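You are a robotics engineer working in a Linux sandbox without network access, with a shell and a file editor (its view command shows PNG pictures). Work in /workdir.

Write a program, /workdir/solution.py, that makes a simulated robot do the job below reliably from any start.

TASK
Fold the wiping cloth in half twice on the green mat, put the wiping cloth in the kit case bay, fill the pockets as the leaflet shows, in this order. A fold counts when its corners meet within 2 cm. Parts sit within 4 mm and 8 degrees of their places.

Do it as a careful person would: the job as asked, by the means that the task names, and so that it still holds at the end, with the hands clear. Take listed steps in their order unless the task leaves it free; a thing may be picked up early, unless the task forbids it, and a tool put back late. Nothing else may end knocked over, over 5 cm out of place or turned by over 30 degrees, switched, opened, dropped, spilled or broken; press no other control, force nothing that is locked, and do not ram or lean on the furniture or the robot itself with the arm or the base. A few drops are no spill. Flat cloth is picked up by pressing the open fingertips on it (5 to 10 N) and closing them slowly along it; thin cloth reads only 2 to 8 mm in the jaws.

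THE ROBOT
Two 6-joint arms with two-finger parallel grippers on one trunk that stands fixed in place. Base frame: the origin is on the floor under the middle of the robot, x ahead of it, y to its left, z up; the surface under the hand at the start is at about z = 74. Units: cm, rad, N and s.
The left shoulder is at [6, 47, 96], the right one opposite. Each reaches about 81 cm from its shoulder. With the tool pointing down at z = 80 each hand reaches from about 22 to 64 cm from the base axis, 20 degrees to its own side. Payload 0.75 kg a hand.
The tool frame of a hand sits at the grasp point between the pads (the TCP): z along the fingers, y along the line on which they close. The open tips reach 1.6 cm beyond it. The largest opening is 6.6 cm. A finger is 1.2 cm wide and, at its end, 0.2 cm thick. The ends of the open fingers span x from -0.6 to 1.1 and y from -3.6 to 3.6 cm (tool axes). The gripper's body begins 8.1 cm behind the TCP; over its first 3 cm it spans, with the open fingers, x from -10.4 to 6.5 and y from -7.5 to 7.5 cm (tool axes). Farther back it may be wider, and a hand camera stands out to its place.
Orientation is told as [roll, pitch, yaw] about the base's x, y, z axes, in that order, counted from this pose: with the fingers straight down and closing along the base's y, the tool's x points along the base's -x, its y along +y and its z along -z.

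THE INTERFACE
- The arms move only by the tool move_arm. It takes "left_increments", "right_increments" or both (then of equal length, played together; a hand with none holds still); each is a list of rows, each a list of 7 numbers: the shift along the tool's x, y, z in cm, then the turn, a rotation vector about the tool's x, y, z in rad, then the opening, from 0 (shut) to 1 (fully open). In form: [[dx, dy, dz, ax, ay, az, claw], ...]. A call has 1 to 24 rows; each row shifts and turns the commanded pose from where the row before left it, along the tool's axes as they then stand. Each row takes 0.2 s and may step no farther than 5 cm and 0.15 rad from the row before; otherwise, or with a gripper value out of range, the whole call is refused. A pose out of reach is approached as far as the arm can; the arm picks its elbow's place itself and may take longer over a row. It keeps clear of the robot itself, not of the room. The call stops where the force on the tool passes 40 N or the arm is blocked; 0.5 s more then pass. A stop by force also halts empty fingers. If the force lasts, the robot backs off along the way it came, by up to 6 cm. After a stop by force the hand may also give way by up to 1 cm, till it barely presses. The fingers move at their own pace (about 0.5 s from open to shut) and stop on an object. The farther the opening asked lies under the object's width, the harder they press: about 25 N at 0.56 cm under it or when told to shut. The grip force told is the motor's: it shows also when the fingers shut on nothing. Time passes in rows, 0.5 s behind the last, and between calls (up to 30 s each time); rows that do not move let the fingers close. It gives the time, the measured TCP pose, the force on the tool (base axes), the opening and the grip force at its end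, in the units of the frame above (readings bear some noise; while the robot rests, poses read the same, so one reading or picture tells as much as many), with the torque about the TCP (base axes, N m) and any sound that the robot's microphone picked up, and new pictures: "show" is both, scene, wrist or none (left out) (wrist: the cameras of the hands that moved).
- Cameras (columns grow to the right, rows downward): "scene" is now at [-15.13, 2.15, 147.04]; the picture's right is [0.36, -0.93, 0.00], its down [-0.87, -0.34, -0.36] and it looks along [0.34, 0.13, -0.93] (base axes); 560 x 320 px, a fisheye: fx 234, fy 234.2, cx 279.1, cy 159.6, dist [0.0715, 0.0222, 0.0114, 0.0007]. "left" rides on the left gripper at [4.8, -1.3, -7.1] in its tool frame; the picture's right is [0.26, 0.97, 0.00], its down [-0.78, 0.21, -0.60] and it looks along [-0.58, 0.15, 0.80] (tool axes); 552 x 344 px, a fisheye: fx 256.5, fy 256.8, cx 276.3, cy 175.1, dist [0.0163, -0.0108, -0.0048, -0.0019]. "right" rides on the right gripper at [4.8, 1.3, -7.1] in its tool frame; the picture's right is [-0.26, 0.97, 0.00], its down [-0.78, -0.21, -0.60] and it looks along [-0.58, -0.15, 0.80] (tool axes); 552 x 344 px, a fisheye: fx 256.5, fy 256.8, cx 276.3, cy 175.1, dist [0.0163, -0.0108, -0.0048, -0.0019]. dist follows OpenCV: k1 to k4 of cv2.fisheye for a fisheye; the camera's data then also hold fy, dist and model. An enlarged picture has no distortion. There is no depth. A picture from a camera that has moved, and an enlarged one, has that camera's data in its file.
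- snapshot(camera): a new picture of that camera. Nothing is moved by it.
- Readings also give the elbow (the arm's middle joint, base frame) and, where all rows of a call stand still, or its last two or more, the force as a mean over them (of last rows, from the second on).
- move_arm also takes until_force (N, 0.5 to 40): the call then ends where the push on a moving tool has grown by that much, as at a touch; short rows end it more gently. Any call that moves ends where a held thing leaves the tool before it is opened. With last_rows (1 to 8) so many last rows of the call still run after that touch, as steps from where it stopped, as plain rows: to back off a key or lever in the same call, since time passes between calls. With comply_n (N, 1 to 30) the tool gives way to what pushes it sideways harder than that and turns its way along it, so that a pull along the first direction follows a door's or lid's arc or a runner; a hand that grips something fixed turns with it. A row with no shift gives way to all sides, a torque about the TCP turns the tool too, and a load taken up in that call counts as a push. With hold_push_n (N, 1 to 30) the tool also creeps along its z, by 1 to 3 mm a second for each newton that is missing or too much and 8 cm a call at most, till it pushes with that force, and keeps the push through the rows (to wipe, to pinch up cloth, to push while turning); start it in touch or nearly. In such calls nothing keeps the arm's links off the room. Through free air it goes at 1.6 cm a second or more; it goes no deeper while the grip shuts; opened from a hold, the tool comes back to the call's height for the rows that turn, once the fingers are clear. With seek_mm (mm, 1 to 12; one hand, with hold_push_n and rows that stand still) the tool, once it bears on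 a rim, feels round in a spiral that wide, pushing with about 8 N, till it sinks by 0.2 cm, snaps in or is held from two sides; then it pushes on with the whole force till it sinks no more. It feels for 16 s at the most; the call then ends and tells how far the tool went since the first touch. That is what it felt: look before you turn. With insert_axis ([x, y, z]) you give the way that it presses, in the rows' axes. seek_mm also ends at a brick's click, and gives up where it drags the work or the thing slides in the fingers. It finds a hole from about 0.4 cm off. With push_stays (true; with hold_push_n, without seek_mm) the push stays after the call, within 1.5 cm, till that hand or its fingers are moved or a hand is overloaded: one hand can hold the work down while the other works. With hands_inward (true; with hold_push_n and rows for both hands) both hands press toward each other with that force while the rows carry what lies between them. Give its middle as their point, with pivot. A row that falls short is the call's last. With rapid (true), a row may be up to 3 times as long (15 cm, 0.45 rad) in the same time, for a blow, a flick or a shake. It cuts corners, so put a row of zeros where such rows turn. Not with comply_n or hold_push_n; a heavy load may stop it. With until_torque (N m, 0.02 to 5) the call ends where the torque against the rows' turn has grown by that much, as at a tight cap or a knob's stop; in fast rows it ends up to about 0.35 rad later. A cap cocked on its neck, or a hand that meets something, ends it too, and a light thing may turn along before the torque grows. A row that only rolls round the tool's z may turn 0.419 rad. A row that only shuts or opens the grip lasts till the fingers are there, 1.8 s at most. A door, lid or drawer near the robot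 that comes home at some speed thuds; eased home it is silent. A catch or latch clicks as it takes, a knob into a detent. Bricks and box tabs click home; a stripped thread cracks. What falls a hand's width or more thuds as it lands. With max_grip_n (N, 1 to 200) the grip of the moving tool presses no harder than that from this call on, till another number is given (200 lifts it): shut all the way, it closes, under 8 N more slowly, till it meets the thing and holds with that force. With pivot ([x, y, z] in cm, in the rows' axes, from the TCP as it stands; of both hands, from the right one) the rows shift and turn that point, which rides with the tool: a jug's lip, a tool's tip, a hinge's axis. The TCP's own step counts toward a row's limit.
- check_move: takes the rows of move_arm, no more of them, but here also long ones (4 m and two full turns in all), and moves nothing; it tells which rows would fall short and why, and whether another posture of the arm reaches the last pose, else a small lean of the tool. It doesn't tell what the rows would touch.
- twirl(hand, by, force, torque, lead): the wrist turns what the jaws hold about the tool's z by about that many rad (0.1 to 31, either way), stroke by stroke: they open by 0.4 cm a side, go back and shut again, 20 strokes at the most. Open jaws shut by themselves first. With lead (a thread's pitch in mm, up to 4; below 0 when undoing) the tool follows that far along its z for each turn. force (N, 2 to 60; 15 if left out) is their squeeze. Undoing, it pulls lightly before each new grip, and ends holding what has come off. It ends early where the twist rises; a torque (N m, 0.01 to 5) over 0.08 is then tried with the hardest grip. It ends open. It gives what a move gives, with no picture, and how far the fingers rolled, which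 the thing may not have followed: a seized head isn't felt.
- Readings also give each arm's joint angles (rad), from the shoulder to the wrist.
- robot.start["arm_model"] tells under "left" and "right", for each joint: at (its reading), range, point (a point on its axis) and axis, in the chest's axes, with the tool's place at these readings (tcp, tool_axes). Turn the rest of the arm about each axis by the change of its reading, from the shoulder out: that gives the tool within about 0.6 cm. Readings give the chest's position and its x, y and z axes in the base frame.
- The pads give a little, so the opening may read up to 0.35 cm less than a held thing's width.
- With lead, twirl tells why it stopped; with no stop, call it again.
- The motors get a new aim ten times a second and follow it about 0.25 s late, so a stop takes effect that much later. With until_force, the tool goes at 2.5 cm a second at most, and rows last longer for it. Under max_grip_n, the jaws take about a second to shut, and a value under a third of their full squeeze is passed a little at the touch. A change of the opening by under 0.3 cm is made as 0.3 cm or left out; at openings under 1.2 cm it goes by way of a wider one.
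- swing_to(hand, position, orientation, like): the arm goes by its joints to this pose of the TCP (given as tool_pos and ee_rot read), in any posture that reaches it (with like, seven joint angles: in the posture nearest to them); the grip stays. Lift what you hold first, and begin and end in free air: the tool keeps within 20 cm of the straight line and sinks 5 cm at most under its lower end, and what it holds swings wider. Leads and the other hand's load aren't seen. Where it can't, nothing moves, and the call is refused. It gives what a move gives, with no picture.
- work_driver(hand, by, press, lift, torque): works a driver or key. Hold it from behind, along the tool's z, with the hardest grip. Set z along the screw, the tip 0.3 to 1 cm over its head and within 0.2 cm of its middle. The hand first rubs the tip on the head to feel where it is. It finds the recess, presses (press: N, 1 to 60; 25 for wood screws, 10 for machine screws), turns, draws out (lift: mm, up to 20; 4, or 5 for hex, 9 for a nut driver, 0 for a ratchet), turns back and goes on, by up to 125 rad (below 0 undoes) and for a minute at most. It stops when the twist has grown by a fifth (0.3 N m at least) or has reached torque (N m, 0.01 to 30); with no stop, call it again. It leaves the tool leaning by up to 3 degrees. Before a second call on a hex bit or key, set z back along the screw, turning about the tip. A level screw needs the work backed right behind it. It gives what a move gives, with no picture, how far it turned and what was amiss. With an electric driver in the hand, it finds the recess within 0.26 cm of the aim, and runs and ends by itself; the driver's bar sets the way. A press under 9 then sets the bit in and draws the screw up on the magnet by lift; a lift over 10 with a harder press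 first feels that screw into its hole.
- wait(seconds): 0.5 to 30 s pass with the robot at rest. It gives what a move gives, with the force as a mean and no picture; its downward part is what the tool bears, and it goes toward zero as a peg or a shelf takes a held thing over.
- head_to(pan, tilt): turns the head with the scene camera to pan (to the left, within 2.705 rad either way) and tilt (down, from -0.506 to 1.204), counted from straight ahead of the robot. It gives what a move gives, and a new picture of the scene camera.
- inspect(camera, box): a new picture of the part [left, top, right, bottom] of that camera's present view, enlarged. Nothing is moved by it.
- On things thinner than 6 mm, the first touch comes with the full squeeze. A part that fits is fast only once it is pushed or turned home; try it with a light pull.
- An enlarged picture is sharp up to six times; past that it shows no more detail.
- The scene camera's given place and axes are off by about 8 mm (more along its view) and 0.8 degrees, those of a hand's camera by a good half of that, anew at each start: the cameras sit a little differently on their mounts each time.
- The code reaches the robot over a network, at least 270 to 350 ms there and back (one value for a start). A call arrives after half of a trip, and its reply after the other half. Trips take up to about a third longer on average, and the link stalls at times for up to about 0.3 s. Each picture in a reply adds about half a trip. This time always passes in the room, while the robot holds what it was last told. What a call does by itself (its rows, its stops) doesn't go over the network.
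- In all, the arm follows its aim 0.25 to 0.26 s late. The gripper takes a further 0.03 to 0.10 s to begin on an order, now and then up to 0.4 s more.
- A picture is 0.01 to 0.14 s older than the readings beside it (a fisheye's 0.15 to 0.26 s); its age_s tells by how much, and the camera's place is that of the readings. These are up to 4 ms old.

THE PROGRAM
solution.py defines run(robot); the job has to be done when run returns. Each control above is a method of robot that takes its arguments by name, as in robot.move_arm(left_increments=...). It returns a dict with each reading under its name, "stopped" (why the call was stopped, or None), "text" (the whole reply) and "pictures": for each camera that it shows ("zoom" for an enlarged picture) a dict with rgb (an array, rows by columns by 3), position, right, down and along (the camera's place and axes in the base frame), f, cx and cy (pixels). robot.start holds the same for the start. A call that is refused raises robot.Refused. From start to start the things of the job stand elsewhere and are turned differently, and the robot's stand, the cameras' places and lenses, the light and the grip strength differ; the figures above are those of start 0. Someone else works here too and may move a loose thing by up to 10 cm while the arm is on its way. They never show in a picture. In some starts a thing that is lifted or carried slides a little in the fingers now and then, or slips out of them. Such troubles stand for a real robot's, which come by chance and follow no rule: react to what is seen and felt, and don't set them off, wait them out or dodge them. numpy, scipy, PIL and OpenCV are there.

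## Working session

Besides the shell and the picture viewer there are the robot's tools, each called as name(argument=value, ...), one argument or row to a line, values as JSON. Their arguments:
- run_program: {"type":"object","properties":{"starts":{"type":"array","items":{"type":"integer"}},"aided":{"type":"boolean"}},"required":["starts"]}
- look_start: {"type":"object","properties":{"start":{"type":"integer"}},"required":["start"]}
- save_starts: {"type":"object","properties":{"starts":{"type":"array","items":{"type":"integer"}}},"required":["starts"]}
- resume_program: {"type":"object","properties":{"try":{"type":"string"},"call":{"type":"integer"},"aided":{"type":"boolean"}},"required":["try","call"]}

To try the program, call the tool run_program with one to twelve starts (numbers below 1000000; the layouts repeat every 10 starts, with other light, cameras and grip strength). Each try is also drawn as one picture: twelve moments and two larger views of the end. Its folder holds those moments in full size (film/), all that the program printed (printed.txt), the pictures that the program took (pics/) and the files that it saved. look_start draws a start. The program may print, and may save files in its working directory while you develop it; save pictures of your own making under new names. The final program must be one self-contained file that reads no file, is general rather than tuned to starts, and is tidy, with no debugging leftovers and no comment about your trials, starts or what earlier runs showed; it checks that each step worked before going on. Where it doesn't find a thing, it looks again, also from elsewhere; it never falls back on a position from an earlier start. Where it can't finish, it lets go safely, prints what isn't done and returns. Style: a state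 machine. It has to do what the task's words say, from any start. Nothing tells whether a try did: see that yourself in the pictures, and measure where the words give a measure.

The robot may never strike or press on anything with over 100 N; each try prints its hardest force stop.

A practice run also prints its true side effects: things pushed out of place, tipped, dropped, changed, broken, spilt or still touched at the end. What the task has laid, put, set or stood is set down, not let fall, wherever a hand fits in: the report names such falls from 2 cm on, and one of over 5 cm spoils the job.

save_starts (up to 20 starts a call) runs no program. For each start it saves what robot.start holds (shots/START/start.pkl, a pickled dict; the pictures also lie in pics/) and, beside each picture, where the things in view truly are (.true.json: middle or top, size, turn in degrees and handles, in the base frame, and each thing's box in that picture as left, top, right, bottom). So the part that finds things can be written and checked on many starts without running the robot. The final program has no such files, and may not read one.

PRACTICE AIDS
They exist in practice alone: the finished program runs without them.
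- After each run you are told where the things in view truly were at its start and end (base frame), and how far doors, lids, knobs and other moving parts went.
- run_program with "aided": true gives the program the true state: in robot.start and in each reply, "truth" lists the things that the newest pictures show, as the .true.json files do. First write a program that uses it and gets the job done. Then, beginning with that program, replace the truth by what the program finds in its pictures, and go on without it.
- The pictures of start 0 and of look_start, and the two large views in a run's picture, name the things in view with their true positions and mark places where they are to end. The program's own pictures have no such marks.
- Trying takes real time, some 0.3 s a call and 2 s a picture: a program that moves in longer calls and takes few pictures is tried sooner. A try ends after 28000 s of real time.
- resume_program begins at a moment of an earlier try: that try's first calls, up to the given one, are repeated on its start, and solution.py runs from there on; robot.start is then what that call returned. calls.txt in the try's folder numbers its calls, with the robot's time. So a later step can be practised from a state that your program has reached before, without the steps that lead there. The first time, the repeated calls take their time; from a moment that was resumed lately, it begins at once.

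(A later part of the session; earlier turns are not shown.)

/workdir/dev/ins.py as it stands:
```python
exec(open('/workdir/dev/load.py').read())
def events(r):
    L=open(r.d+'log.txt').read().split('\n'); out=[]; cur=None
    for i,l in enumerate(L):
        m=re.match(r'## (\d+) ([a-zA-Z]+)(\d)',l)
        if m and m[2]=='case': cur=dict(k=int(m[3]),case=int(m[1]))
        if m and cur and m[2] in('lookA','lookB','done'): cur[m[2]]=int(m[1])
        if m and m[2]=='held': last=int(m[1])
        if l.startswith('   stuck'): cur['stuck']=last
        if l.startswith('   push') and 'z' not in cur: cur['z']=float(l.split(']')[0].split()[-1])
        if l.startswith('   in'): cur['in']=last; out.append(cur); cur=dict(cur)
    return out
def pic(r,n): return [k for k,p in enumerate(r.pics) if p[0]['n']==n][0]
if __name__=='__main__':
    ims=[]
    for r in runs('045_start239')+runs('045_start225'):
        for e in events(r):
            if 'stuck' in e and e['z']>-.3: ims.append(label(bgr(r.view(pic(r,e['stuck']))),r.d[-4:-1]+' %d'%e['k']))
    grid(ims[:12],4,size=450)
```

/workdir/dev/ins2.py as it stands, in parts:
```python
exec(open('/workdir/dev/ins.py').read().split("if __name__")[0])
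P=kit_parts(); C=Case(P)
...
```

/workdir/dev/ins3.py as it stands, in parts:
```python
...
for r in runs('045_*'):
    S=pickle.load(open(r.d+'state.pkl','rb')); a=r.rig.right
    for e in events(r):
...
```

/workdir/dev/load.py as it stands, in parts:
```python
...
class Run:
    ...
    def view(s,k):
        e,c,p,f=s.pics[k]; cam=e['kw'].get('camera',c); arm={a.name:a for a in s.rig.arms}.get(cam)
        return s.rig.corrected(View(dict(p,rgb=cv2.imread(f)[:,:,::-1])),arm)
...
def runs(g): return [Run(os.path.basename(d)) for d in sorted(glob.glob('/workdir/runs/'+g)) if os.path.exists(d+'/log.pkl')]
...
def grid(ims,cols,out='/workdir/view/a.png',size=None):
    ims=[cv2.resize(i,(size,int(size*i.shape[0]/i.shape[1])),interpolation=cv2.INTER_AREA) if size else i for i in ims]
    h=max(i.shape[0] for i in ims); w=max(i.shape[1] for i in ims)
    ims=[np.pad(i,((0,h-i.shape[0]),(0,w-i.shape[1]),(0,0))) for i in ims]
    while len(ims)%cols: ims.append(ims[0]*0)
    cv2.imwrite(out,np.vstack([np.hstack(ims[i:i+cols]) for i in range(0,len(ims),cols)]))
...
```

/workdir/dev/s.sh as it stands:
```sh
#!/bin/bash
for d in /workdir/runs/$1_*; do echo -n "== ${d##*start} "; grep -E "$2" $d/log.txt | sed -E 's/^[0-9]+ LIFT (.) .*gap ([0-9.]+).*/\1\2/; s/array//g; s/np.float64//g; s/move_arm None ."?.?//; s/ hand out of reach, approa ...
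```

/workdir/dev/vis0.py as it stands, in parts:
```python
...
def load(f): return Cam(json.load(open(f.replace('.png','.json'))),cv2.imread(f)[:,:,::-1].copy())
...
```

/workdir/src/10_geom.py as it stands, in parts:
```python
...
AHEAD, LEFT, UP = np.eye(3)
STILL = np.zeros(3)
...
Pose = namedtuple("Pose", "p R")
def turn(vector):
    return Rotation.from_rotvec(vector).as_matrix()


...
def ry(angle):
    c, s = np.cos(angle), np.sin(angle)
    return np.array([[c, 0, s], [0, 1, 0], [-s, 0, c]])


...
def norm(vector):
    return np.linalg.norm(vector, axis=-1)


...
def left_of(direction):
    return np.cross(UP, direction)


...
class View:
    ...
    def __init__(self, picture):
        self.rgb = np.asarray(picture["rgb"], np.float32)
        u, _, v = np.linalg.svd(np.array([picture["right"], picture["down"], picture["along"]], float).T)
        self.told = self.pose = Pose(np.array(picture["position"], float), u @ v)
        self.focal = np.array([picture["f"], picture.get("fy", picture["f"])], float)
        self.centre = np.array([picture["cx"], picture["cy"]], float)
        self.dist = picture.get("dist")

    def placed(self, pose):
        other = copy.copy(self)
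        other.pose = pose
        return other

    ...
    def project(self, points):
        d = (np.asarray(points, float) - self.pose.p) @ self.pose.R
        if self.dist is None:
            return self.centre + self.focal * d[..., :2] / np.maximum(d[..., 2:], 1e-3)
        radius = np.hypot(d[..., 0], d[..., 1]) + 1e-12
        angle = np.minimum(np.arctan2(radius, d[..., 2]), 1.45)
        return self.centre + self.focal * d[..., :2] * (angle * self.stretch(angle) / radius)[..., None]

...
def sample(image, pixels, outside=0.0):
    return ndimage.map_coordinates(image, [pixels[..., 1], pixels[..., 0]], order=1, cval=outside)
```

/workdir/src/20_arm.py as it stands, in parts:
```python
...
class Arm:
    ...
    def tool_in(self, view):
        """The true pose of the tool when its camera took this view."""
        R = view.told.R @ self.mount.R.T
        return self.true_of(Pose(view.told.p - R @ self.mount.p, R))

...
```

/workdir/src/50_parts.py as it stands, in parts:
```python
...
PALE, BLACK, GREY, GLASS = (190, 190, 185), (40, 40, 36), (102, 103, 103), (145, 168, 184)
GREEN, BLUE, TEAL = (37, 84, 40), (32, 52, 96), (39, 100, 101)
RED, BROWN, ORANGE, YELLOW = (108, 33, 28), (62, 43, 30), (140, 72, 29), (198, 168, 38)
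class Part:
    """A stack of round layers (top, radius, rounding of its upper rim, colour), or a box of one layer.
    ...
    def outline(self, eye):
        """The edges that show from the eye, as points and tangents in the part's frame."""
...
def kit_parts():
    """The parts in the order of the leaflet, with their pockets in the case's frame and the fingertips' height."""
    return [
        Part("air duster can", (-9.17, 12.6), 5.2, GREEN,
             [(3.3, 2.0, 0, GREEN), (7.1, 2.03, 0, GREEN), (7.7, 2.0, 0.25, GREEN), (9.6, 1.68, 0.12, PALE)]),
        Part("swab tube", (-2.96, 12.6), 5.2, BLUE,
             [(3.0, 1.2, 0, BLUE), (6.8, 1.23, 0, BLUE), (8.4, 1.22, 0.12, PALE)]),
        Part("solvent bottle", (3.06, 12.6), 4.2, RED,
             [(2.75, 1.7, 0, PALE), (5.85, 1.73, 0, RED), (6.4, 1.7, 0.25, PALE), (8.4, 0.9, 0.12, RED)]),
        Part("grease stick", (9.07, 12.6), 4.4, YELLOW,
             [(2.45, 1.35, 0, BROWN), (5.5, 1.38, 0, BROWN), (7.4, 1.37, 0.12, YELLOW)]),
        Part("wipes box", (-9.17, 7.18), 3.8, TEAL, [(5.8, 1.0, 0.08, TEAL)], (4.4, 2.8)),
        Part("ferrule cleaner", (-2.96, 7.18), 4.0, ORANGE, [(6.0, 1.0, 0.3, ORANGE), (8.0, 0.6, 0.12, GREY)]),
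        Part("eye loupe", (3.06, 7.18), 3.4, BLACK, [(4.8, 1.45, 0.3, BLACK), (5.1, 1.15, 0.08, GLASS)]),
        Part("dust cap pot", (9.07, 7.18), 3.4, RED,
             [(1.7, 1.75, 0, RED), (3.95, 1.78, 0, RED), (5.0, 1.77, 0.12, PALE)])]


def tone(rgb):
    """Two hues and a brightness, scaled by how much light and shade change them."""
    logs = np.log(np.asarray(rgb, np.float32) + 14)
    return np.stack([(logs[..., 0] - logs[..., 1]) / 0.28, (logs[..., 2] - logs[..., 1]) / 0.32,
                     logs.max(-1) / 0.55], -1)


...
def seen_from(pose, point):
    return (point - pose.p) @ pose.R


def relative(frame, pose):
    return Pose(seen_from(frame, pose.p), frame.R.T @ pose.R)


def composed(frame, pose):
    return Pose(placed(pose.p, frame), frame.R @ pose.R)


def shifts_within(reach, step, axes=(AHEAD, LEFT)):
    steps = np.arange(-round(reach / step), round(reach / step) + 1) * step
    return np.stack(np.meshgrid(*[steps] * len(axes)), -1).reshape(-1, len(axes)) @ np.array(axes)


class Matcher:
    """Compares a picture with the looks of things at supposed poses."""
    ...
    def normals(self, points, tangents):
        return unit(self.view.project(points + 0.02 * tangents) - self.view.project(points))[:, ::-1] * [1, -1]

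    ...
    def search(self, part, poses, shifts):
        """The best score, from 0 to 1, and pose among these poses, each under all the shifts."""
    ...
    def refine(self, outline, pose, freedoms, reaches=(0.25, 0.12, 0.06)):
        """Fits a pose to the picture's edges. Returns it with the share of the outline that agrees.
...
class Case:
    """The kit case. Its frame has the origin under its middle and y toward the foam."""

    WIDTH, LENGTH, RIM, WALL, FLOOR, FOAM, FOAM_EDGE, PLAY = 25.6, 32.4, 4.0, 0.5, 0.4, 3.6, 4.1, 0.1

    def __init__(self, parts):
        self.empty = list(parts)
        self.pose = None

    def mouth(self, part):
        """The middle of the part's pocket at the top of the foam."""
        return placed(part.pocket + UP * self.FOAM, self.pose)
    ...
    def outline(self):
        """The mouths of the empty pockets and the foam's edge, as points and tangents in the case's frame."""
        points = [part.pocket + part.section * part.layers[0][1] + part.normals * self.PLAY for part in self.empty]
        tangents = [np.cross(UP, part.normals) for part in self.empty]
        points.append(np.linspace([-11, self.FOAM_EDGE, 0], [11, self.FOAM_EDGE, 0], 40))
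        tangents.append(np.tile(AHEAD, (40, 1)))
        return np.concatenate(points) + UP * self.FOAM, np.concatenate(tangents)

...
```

```bash
cd /workdir; cat > dev/held_t.py <<'E'
exec(open('/workdir/dev/ins.py').read().split("if __name__")[0])
P=kit_parts()
def cases(r):
    S=pickle.load(open(r.d+'state.pkl','rb')); L=open(r.d+'log.txt').read().split('\n'); out=[]; prior=None
    for i,l in enumerate(L):
        if l.startswith('   gap'): prior=None
        m=re.match(r'## (\d+) held(\d)',l)
        if not m: continue
        n=int(m[1]); v=np.array(l.replace('[',' ').replace(']',' ').split()[3:],float); new=Pose(*S[n]['held'])
        if prior is None: prior=Pose(new.p-v[5:8],turn(np.radians(v[8:11])).T@new.R); out.append([P[int(m[2])],prior,[]])
        if not L[i+1].startswith(('   in','   stuck')): out[-1][2].append((n,new))
    return out
def estimate(mt,part,tool,held):
    F=np.diag([0.3, 0.3, 0.3, 0.05, 0.05, 0.05]); prior=composed(tool,held)
    poses = [composed(Pose(tool.p, tool.R @ ry(angle)), held) for angle in np.linspace(-0.24, 0.24, 9)]
    starts=[prior,mt.search(part, poses, shifts_within(0.9, 0.1, tool.R.T[::2]))[1]]
    out=[]
    for s in starts:
        pose,ag=mt.refine(lambda now: part.outline(seen_from(now, mt.view.pose.p)),s,F,(.4,.25,.12,.06)); out.append((mt.search(part,[pose],STILL[None])[0],ag,relative(tool,pose)))
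    return out
if __name__=='__main__':
  for r in runs('045_*')[int(sys.argv[1])::2]:
    for part,prior,ev in cases(r):
        for n,old in ev:
            k=pic(r,n); v=r.view(k); arm={a.name:a for a in r.rig.arms}[r.pics[k][0]['kw']['camera']]; tool=arm.tool_in(v)
            o=estimate(Matcher(v,tool.p,.04),part,tool,prior)
            d=lambda h:'%s %s'%((h.p-prior.p),np.degrees((h.R[:,2]-prior.R[:,2])[:2]).round(1))
            print(r.d[-4:-1],n,arm.name[0],part.name[:5],*['| %.2f %.2f %s'%(s,a,d(h)) for s,a,h in o],'DIFF' if norm(o[0][2].p-o[1][2].p)>.15 else '')
E
(python3 dev/held_t.py 0 > /tmp/h0.txt & python3 dev/held_t.py 1 > /tmp/h1.txt; wait); cat /tmp/h0.txt /tmp/h1.txt | wc -l; grep -h DIFF /tmp/h?.txt | tr -s ' ' | head -70
```

```text
256
200 149 l solve | 0.78 0.93 [ 0. 0.12 -0.04] [0.3 0. ] | 0.72 0.56 [-0.93 0.06 -0.31] [9.1 0.2] DIFF
200 152 l solve | 0.76 0.93 [ 0. 0.12 -0.03] [0.2 0.1] | 0.68 0.61 [-0.93 0.08 -0.32] [ 9.3 -0. ] DIFF
200 240 l wipes | 0.61 0.74 [-0.12 0.14 0.05] [ 0.4 -0.2] | 0.59 0.70 [-1.59 -0.26 0.63] [10.7 2.4] DIFF
214 94 l swab | 0.58 0.81 [-0.17 -0.05 -0.09] [ 2.7 -0.3] | 0.63 0.75 [-0.09 -0.11 -0.52] [-0.7 0.6] DIFF
214 114 r swab | 0.69 0.75 [-0.1 0.06 0.03] [-0.8 -1.9] | 0.68 0.81 [-0.07 0.07 -0.15] [ 1. -1.1] DIFF
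214 119 r swab | 0.72 0.75 [-0.06 0.06 -0.03] [-1.5 -1.9] | 0.66 0.76 [ 0.03 0.09 -0.47] [-0.3 -1.5] DIFF
214 124 r swab | 0.74 0.78 [-0.08 0.06 0.08] [-1.6 -2. ] | 0.69 0.78 [-0.05 0.06 -0.16] [ 0.9 -1. ] DIFF
214 227 r greas | 0.63 0.84 [-0.28 -0.14 -0.23] [1.6 0.8] | 0.53 0.52 [-1.47 -0.05 -0.28] [11.4 -0.1] DIFF
214 232 r greas | 0.64 0.84 [-0.27 -0.13 -0.21] [1.4 0.6] | 0.59 0.59 [-1.27 -0.09 -0.15] [ 9. -0.1] DIFF
214 237 r greas | 0.64 0.84 [-0.28 -0.11 -0.22] [1.5 0.5] | 0.59 0.52 [-1.53 -0.14 -0.25] [11.6 0.7] DIFF
214 348 r ferru | 0.59 0.84 [-0.05 0.02 0.02] [-2. -0.9] | 0.58 0.62 [-1.17 -0.22 -0.24] [9.3 1.5] DIFF
222 37 l air d | 0.68 0.79 [-0.1 0.14 0.11] [0.4 0.1] | 0.64 0.69 [-0.11 0.15 -0.1 ] [ 1.1 -0.2] DIFF
222 65 r air d | 0.65 0.72 [ 0.17 0.28 -0.24] [-0.1 -0.4] | 0.56 0.48 [0.17 0.24 0.41] [-2.8 -2.1] DIFF
222 70 r air d | 0.61 0.61 [ 0.18 0.29 -0.29] [ 0. -0.3] | 0.58 0.45 [0.17 0.29 0.43] [-2.9 -2.5] DIFF
222 96 l swab | 0.72 0.73 [-0.04 0.16 0.19] [-1. 0.8] | 0.63 0.69 [ 0.17 0.09 -0.7 ] [0.6 0.1] DIFF
222 98 l swab | 0.65 0.74 [-0.03 0.16 0.14] [-0.9 0.7] | 0.65 0.79 [ 0.01 0.14 -0.09] [ 1.1 -0. ] DIFF
222 124 l solve | 0.73 0.86 [-0.09 0.17 -0.08] [0.5 0.2] | 0.62 0.49 [-0.87 0.18 -0.24] [ 7.5 -0.1] DIFF
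222 160 l dust | 0.71 0.94 [-0.11 0.21 0.11] [-0.3 -0.2] | 0.59 0.70 [-0.69 0.17 0. ] [ 9.6 -0.2] DIFF
228 89 l swab | 0.67 0.77 [-0.1 0.11 0.02] [-0.7 -0. ] | 0.63 0.74 [ 0.03 0.07 -0.54] [ 0.3 -0.2] DIFF
228 91 l swab | 0.66 0.76 [-0.1 0.1 0.01] [-0.9 0.2] | 0.64 0.82 [-0.07 0.09 -0.2 ] [ 1.4 -0.5] DIFF
228 117 r swab | 0.73 0.78 [ 0.04 -0.14 -0.02] [-1.7 0.8] | 0.67 0.60 [-1.43 0.02 -0.35] [13.2 0. ] DIFF
228 122 r swab | 0.71 0.80 [ 0.05 -0.13 -0.07] [-1.6 0.9] | 0.69 0.77 [ 0.18 -0.09 -0.83] [0.6 1. ] DIFF
203 38 l air d | 0.64 0.79 [-0.03 0.09 -0.09] [0.7 0.4] | 0.60 0.77 [-0.03 0.09 -0.24] [1.2 0.2] DIFF
203 62 r air d | 0.68 0.72 [-0.05 0.2 0.03] [ 0.2 -0.7] | 0.60 0.60 [-0.35 -0.09 0.02] [2.2 1.2] DIFF
203 94 l swab | 0.67 0.74 [-0.01 0.14 0.31] [-1.2 0.9] | 0.60 0.69 [ 0.21 0.07 -0.55] [0.4 0.3] DIFF
211 119 r swab | 0.59 0.65 [ 0.37 -0.23 -0.13] [-5. 1.1] | 0.67 0.81 [-0.63 -0.2 0.07] [2.6 0.6] DIFF
211 239 r greas | 0.65 0.70 [-0.05 0.1 -0.27] [-2. -2.2] | 0.66 0.75 [-0.19 -0.04 -0.29] [-0.5 -0.8] DIFF
217 111 r swab | 0.74 0.83 [-0.27 0.04 -0.08] [ 1.2 -1.1] | 0.70 0.81 [-0.13 0.07 -0.62] [ 0.4 -1.3] DIFF
217 116 r swab | 0.66 0.80 [-0.25 0.03 -0.07] [ 1.1 -1. ] | 0.72 0.78 [-0.28 0.03 0.22] [-2.1 -1.7] DIFF
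217 121 r swab | 0.66 0.79 [-0.26 0.03 -0.08] [ 1.2 -0.9] | 0.68 0.78 [-0.19 0.04 -0.41] [-0.3 -1.2] DIFF
217 290 r ferru | 0.65 0.88 [-0.21 -0.07 0.02] [-0.2 -0.1] | 0.61 0.84 [-0.52 -0.17 -0.03] [3. 0.8] DIFF
217 349 r eye l | 0.70 0.71 [ 0.11 0.16 -0.37] [-2.2 -2.5] | 0.72 0.81 [-0.27 -0.05 -0.29] [ 1.7 -0.1] DIFF
217 404 r dust | 0.68 0.67 [ 0.19 0.05 -0.1 ] [-5.4 -1.7] | 0.79 0.88 [-0.27 -0.06 0.12] [-0.7 -0.7] DIFF
225 96 l swab | 0.64 0.77 [-0.15 0.08 0.47] [-1.1 0.2] | 0.57 0.71 [ 0.05 0.02 -0.35] [ 0.6 -0.3] DIFF
225 375 l eye l | 0.70 0.82 [-0.12 0.05 0.25] [ 2.5 -0.3] | 0.74 0.74 [-0.22 0.09 0.36] [ 3.2 -0.6] DIFF
239 37 l air d | 0.61 0.79 [-0.17 0.14 -0.08] [0.3 0.5] | 0.46 0.43 [-1.23 -0.02 -0.32] [10.5 0.2] DIFF
239 39 l air d | 0.59 0.80 [-0.18 0.14 -0.09] [0.5 0.4] | 0.46 0.46 [-1.2 -0.02 -0.43] [10.4 0.2] DIFF
239 96 l swab | 0.72 0.78 [ 0.05 0.17 -0.07] [-0.8 0.2] | 0.68 0.73 [ 0.17 0.14 -0.6 ] [-0. -0.1] DIFF
239 98 l swab | 0.58 0.80 [ 0.06 0.17 -0.06] [-1.1 0.3] | 0.55 0.79 [ 0.09 0.16 -0.29] [ 1.1 -0.3] DIFF
239 404 r dust | 0.69 0.88 [ 0.1 0.2 -0.09] [-0.8 -0. ] | 0.62 0.53 [-0.59 -0.17 -0.05] [8.8 4.3] DIFF
239 409 r dust | 0.71 0.84 [ 0.11 0.19 -0.1 ] [-0.9 0.2] | 0.62 0.46 [-0.5 -0.22 -0.06] [6.6 5. ] DIFF
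239 414 r dust | 0.71 0.82 [ 0.11 0.19 -0.1 ] [-0.9 -0. ] | 0.64 0.45 [-0.52 -0.22 -0.05] [7.9 5.2] DIFF
```

```bash
cd /workdir; cat > dev/prof.py <<'E'
exec(open('/workdir/dev/held_t.py').read().split("if __name__=='__main__':\n  for r")[0])
import collections
A=collections.defaultdict(list); Z=np.arange(-.6,10.2,.025)
for r in runs('045_*'):
    for part,prior,ev in cases(r):
        for n,old in ev[:2]:
            k=pic(r,n); v=r.view(k); arm={a.name:a for a in r.rig.arms}[r.pics[k][0]['kw']['camera']]; tool=arm.tool_in(v)
            mt=Matcher(v,tool.p,.04); pose,ag=mt.refine(lambda now: part.outline(seen_from(now, mt.view.pose.p)),composed(tool,prior),np.diag([0.3, 0.3, 0.3, 0.05, 0.05, 0.05]),(.4,.25,.12,.06))
            if ag<.74: continue
            eye=seen_from(pose,v.pose.p); d=part.normals[np.argmax(part.normals@eye)]; rad=(part.section@d).max()*part.layers[0][1]
            pts=d*rad+left_of(d)*.0+Z[:,None]*UP
            A[part.name].append(np.stack([sample(v.rgb[...,c],v.project(placed(pts,pose))) for c in range(3)],-1))
ims=[]
for p in P:
    a=np.array(A[p.name]); im=np.repeat(a[:40],6,0)[...,::-1].astype(np.uint8); im=np.pad(im,((14,246-len(im)),(0,0),(0,0))); im=np.ascontiguousarray(np.repeat(im,2,1))
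    for z in range(0,11): cv2.putText(im,str(z),(int((z+.6)*80)-4,11),0,.4,(255,255,255))
    for l in [0]+[l[0] for l in p.layers]: cv2.line(im,(int((l+.6)*80),0),(int((l+.6)*80),20),(0,255,0))
    ims.append(im); g=norm(ndimage.gaussian_filter1d(np.sqrt(a),1.5,axis=1,order=1)); g=np.median(g,0)
    print(p.name,len(a),[(round(Z[i],2),round(g[i],2)) for i in range(len(Z)) if g[i]==g[max(0,i-5):i+6].max() and g[i]>.04])
grid(ims,2)
E
python3 dev/prof.py | sed 's/np.float64//g; s/np.float32//g'
```

```text
air duster can 25 [((0.03), (0.38)), ((3.35), (0.47)), ((4.45), (0.06)), ((4.75), (0.06)), ((5.13), (0.04)), ((5.58), (0.05)), ((5.75), (0.05)), ((6.03), (0.06)), ((6.35), (0.05)), ((6.53), (0.06)), ((6.68), (0.06)), ((7.1), (0.28)), ((7.6), (0.11)), ((7.88), (0.18)), ((8.33), (1.28)), ((9.9), (0.18))]
swab tube 27 [((0.08), (1.02)), ((2.38), (0.04)), ((2.95), (0.5)), ((3.38), (0.09)), ((3.55), (0.08)), ((3.78), (0.08)), ((4.3), (0.05)), ((4.6), (0.05)), ((4.78), (0.04)), ((5.23), (0.1)), ((5.38), (0.08)), ((5.7), (0.04)), ((6.4), (0.34)), ((6.88), (1.28)), ((8.1), (0.14)), ((8.3), (0.14)), ((8.55), (0.05)), ((8.7), (0.05)), ((9.38), (0.07)), ((9.55), (0.06)), ((9.9), (0.07))]
solvent bottle 33 [((0.08), (0.48)), ((2.78), (1.47)), ((3.1), (0.06)), ((3.45), (0.07)), ((3.7), (0.06)), ((3.85), (0.06)), ((4.83), (0.07)), ((5.13), (0.06)), ((5.28), (0.05)), ((5.83), (1.41)), ((6.23), (0.22)), ((6.68), (0.16)), ((7.05), (0.06)), ((7.35), (0.05)), ((7.63), (0.68)), ((8.1), (0.05)), ((8.35), (0.04)), ((8.55), (0.05)), ((8.7), (0.05)), ((8.93), (0.06)), ((9.35), (0.32)), ((9.68), (0.08)), ((9.88), (0.1)), ((10.1), (0.1))]
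grease stick 23 [((-0.3), (0.04)), ((0.05), (1.13)), ((0.63), (0.04)), ((1.0), (0.04)), ((1.38), (0.05)), ((1.53), (0.06)), ((1.73), (0.05)), ((2.13), (0.05)), ((2.4), (0.5)), ((2.8), (0.1)), ((3.03), (0.09)), ((3.35), (0.08)), ((3.5), (0.07)), ((3.65), (0.08)), ((4.1), (0.09)), ((4.43), (0.09)), ((4.73), (0.08)), ((5.2), (0.36)), ((5.55), (0.93)), ((5.83), (0.07)), ((6.03), (0.04)), ((6.23), (0.04)), ((6.58), (0.05)), ((6.8), (0.05)), ((7.2), (0.21)), ((7.35), (0.22)), ((7.85), (0.08)), ((8.1), (0.07)), ((8.3), (0.1)), ((8.65), (0.07)), ((8.85), (0.06)), ((9.08), (0.06)), ((9.5), (0.08)), ((9.68), (0.07)), ((9.85), (0.12)), ((10.03), (0.08))]
wipes box 17 [((-0.47), (0.09)), ((0.0), (0.27)), ((1.6), (0.04)), ((2.43), (0.05)), ((2.9), (0.04)), ((3.53), (0.76)), ((3.9), (0.66)), ((4.68), (1.12)), ((5.0), (0.95)), ((5.75), (0.25)), ((6.15), (0.08)), ((6.58), (0.06)), ((6.78), (0.04)), ((7.1), (0.06)), ((7.63), (0.08)), ((7.8), (0.08)), ((8.5), (0.09)), ((8.85), (0.19)), ((9.28), (0.07)), ((9.48), (0.05)), ((9.78), (0.05))]
ferrule cleaner 20 [((-0.37), (0.05)), ((0.05), (0.95)), ((0.45), (0.05)), ((1.08), (0.04)), ((1.7), (0.05)), ((2.05), (0.05)), ((2.6), (0.05)), ((2.75), (0.05)), ((2.95), (0.05)), ((3.1), (0.04)), ((3.55), (0.06)), ((4.08), (0.04)), ((4.38), (0.05)), ((4.68), (0.05)), ((5.0), (0.05)), ((5.18), (0.06)), ((5.55), (0.05)), ((5.98), (0.24)), ((6.2), (0.37)), ((6.58), (0.51)), ((6.98), (0.07)), ((7.25), (0.05)), ((7.65), (0.05)), ((8.03), (0.04)), ((8.43), (0.19)), ((9.18), (0.24)), ((9.48), (0.09)), ((9.8), (0.21))]
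eye loupe 15 [((-0.45), (0.05)), ((0.08), (1.26)), ((0.55), (0.05)), ((0.8), (0.05)), ((1.18), (0.06)), ((1.38), (0.07)), ((1.78), (0.05)), ((1.98), (0.08)), ((2.28), (0.07)), ((2.68), (0.07)), ((3.03), (0.07)), ((3.43), (0.08)), ((3.78), (0.07)), ((4.08), (0.07)), ((4.63), (0.22)), ((4.78), (0.21)), ((5.13), (0.28)), ((5.4), (1.04)), ((6.48), (0.06)), ((6.63), (0.06)), ((6.8), (0.05)), ((7.08), (0.07)), ((7.5), (0.05)), ((7.88), (0.07)), ((8.2), (0.36)), ((8.68), (0.06))]
dust cap pot 18 [((-0.27), (0.04)), ((0.08), (1.01)), ((0.83), (0.05)), ((1.0), (0.05)), ((1.25), (0.04)), ((1.68), (0.71)), ((2.05), (0.06)), ((2.38), (0.07)), ((2.68), (0.08)), ((2.9), (0.07)), ((3.18), (0.05)), ((3.73), (0.34)), ((3.95), (1.82)), ((4.65), (0.18)), ((5.65), (0.04)), ((6.08), (0.05)), ((6.25), (0.05)), ((6.5), (0.05)), ((6.73), (0.05)), ((7.45), (0.07)), ((7.78), (0.08)), ((8.05), (0.08)), ((8.25), (0.27)), ((8.6), (0.06))]
```

View /workdir/view/a.png

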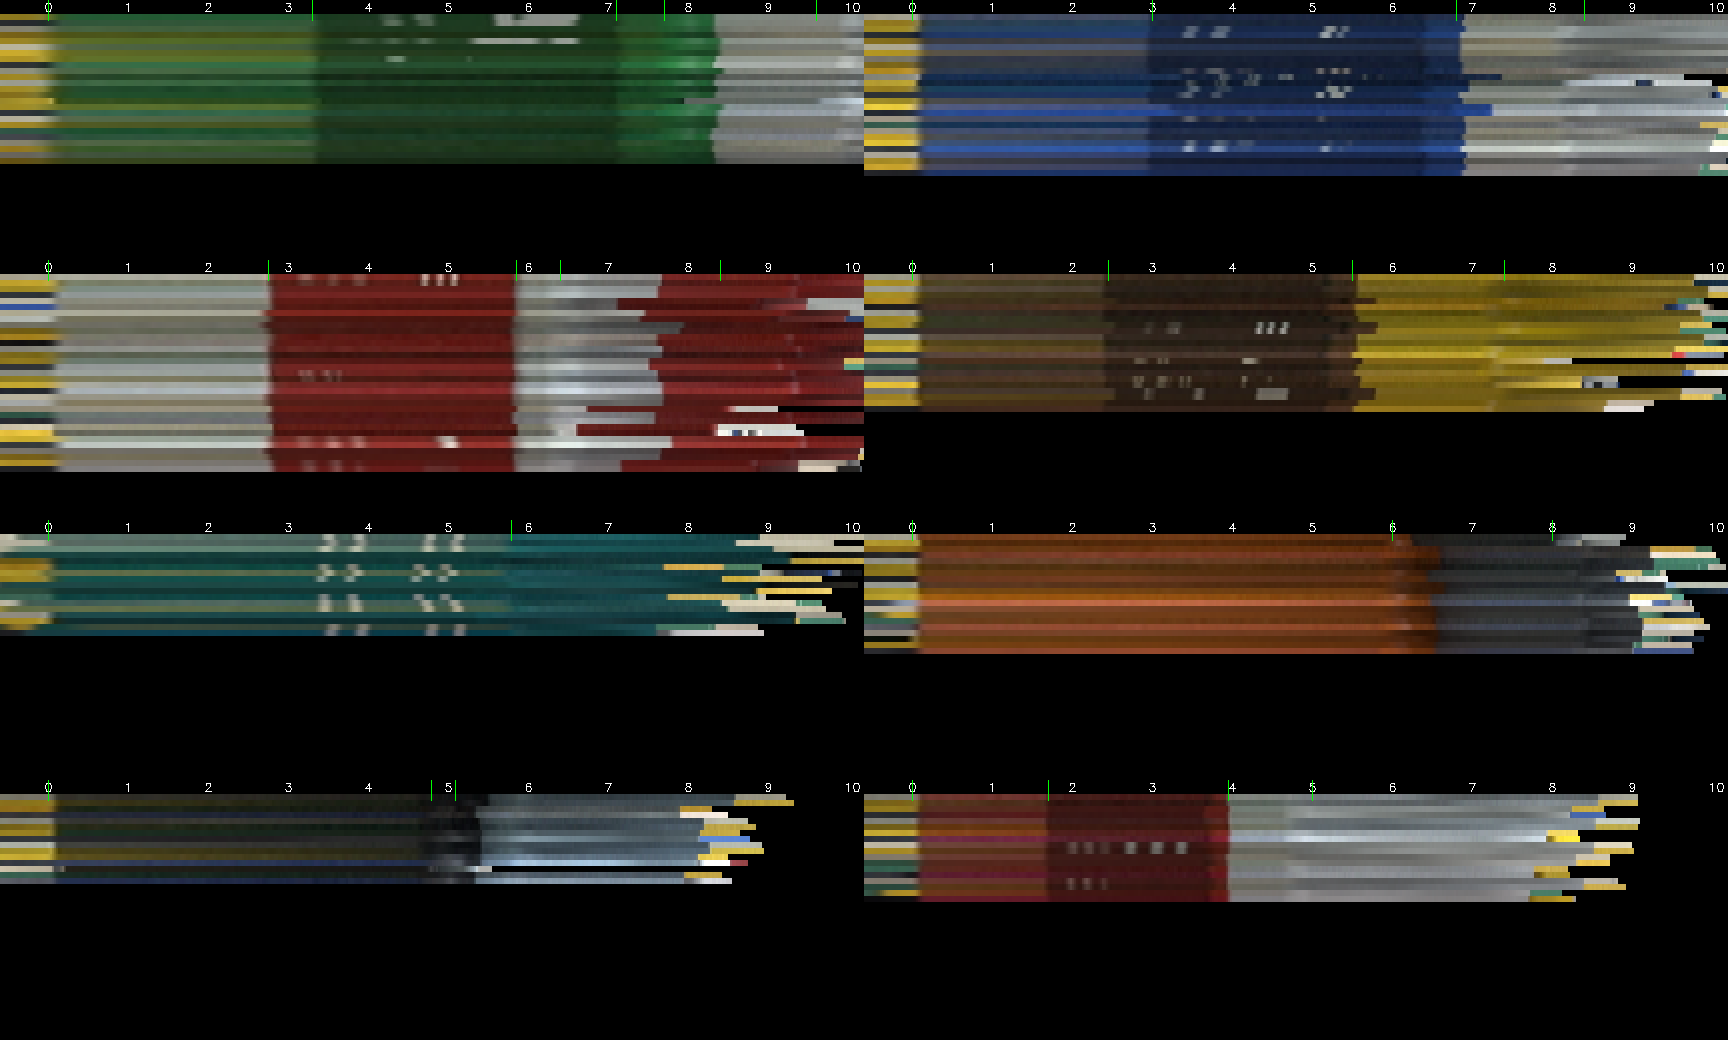

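```bash
cd /workdir; cat runs/*/log.txt 2>/dev/null | grep -h '!!' | sed -E 's/.*(move_arm|swing_to)//; s/[0-9]+(\.[0-9]+)?/N/g' | cut -c1-130 | sort | uniq -c | sort -rn | head; grep -l -iE "slip|left the|leaves" runs/*/log.txt runs/*/calls.txt 2>/dev/null | head; head -5 runs/045_start211/calls.txt | cut -c1-200
python3 - <<'E'
s=open('/workdir/src/50_parts.py').read()
i=s.index("    return [\n        Part("); j=s.index("def tone(")
s=s[:i]+'''    return [
        Part("air duster can", (-9.17, 12.6), 4.8, GREEN,
             [(3.32, 2.0, 0, GREEN), (7.1, 2.03, 0, GREEN), (7.7, 2.0, 0.25, GREEN), (9.6, 1.68, 0.15, PALE)]),
        Part("swab tube", (-2.96, 12.6), 4.8, BLUE,
             [(2.95, 1.2, 0, BLUE), (6.37, 1.23, 0, BLUE), (6.87, 1.2, 0, BLUE), (8.4, 1.24, 0.2, PALE)]),
        Part("solvent bottle", (3.06, 12.6), 4.0, RED,
             [(2.75, 1.7, 0, PALE), (5.85, 1.73, 0, RED), (6.4, 1.7, 0.25, PALE), (8.4, 0.9, 0.12, RED)]),
        Part("grease stick", (9.07, 12.6), 4.2, YELLOW,
             [(2.4, 1.35, 0, BROWN), (5.17, 1.38, 0, BROWN), (5.55, 1.35, 0, BROWN), (7.4, 1.39, 0.2, YELLOW)]),
        Part("wipes box", (-9.17, 7.18), 3.6, TEAL, [(5.8, 1.0, 0.08, TEAL)], (4.4, 2.8)),
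        Part("ferrule cleaner", (-2.96, 7.18), 3.8, ORANGE, [(6.0, 1.0, 0.3, ORANGE), (8.0, 0.6, 0.12, GREY)]),
        Part("eye loupe", (3.06, 7.18), 3.1, BLACK, [(4.8, 1.45, 0.3, BLACK), (5.1, 1.15, 0.08, GLASS)]),
        Part("dust cap pot", (9.07, 7.18), 3.1, RED,
             [(1.7, 1.75, 0, RED), (3.7, 1.78, 0, RED), (3.97, 1.75, 0, RED), (5.0, 1.79, 0.2, PALE)])]


'''+s[j:]
s=s.replace("WIDTH, LENGTH, RIM, WALL, FLOOR, FOAM, FOAM_EDGE, PLAY = 25.6, 32.4, 4.0, 0.5, 0.4, 3.6, 4.1, 0.1","WIDTH, LENGTH, RIM, WALL, FOAM, FOAM_EDGE, DEPTH, PLAY = 25.6, 32.4, 4.0, 0.5, 3.6, 4.1, 2.4, 0.1")
open('/workdir/src/50_parts.py','w').write(s)
s=open('/workdir/dev/held_t.py').read()
s=s.replace("mt.search(part, poses,","Matcher(mt.view,tool.p,.1).search(part, poses,")
open('/workdir/dev/held_t.py','w').write(s)
E
cp /tmp/h0.txt /tmp/g0.txt; cp /tmp/h1.txt /tmp/g1.txt
(python3 dev/held_t.py 0 > /tmp/h0.txt & python3 dev/held_t.py 1 > /tmp/h1.txt; wait); python3 - <<'E'
import numpy as np,collections
for f in 'gh':
    D=collections.defaultdict(list)
    for l in open('/tmp/%s0.txt'%f).readlines()+open('/tmp/%s1.txt'%f).readlines():
        a=l.replace('DIFF','').replace('[',' ').replace(']',' ').split('|'); D[a[0].split()[3]].append(np.array(a[1].split()+a[2].split(),float))
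    for k,v in D.items():
        v=np.array(v); print(f,k,len(v),'score %.2f ag %.2f'%tuple(v[:,:2].mean(0)),'mean',v[:,2:7].mean(0).round(2),'sd',v[:,2:7].std(0).round(2),'diff',(np.linalg.norm(v[:,2:5]-v[:,9:12],axis=1)>.15).sum())
E
```

```text
    169  None ['right hand out of reach, approached as far as the arm can: row N (row N: joint N at its end (N is at the shoulder); short 
     39  None ['left hand out of reach, approached as far as the arm can: row N (row N: the arm is stretched; short by N cm and N rad)']
     39  None ['left hand out of reach, approached as far as the arm can: row N (row N: joint N at its end (N is at the shoulder); short b
     21  None ['right hand out of reach, approached as far as the arm can: row N (row N: joint N, N, N at its end (N is at the shoulder); 
     20  stopped in row N (right hand): the force on the tool passed its limit at N N (the readings are from after the stop); the commande
     20  stopped in row N (right hand): it sank and bears again, or is held from two sides; the commanded pose is now the measured one []
     19  stopped in row N (left hand): the held thing left the tool; the commanded pose is now the measured one []
     18  None ["right hand out of reach, approached as far as the arm can: row N (row N: the arm can't take that pose from this posture; s
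     18  None ["left hand out of reach, approached as far as the arm can: row N (row N: the arm would meet the robot's body; short by N cm
     14  stopped in row N (left hand): the force on the tool passed its limit at N N (the readings are from after the stop); the commanded
runs/005_start51/log.txt
runs/007_start133/log.txt
runs/007_start239/log.txt
runs/008_start300/log.txt
runs/008_start306/log.txt
runs/008_start333/log.txt
runs/011_start101/log.txt
runs/011_start135/log.txt
runs/011_start146/log.txt
runs/011_start178/log.txt
1 2.5 s move_arm
2 4.1 s head_to
3 4.5 s inspect
4 7.9 s move_arm
5 8.3 s snapshot
g air 50 score 0.68 ag 0.76 mean [-0.09  0.07  0.01  0.21 -0.07] sd [0.13 0.12 0.09 0.46 0.43] diff 6
g swab 41 score 0.68 ag 0.76 mean [-0.08  0.05  0.1  -0.84  0.09] sd [0.16 0.11 0.15 1.36 0.81] diff 18
g solve 41 score 0.76 ag 0.84 mean [-0.05  0.05 -0.12  0.19 -0.01] sd [0.1  0.11 0.06 0.33 0.69] diff 3
g greas 29 score 0.62 ag 0.81 mean [-0.06  0.04 -0.   -0.77 -0.18] sd [0.1  0.1  0.2  1.47 0.71] diff 5
g wipes 28 score 0.62 ag 0.77 mean [-0.13  0.07 -0.02  0.03 -0.28] sd [0.12 0.13 0.17 1.84 0.74] diff 1
g ferru 25 score 0.62 ag 0.90 mean [-0.08  0.04 -0.05  0.11 -0.31] sd [0.09 0.09 0.06 0.61 0.31] diff 2
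g eye 20 score 0.63 ag 0.81 mean [-0.17 -0.02 -0.11  1.59  0.06] sd [0.18 0.11 0.2  1.42 1.32] diff 2
g dust 22 score 0.71 ag 0.87 mean [-0.07  0.07  0.03 -0.94 -0.2 ] sd [0.13 0.1  0.07 1.17 0.44] diff 5
h air 50 score 0.68 ag 0.78 mean [-0.09  0.07 -0.01  0.24 -0.06] sd [0.13 0.12 0.09 0.47 0.42] diff 5
h swab 41 score 0.67 ag 0.77 mean [-0.07  0.05  0.06 -0.7   0.11] sd [0.16 0.11 0.16 1.58 0.77] diff 9
h solve 41 score 0.76 ag 0.84 mean [-0.05  0.05 -0.12  0.19 -0.01] sd [0.1  0.11 0.06 0.33 0.69] diff 1
h greas 29 score 0.61 ag 0.81 mean [-0.06  0.05 -0.02 -0.84 -0.2 ] sd [0.1  0.1  0.19 1.34 0.74] diff 0
h wipes 28 score 0.62 ag 0.77 mean [-0.13  0.07 -0.02  0.03 -0.28] sd [0.12 0.13 0.17 1.84 0.74] diff 0
h ferru 25 score 0.62 ag 0.90 mean [-0.08  0.04 -0.05  0.11 -0.31] sd [0.09 0.09 0.06 0.61 0.31] diff 1
h eye 20 score 0.63 ag 0.81 mean [-0.17 -0.02 -0.11  1.59  0.06] sd [0.18 0.11 0.2  1.42 1.32] diff 3
h dust 22 score 0.70 ag 0.87 mean [-0.07  0.07  0.01 -1.04 -0.19] sd [0.13 0.1  0.07 1.12 0.42] diff 7
```

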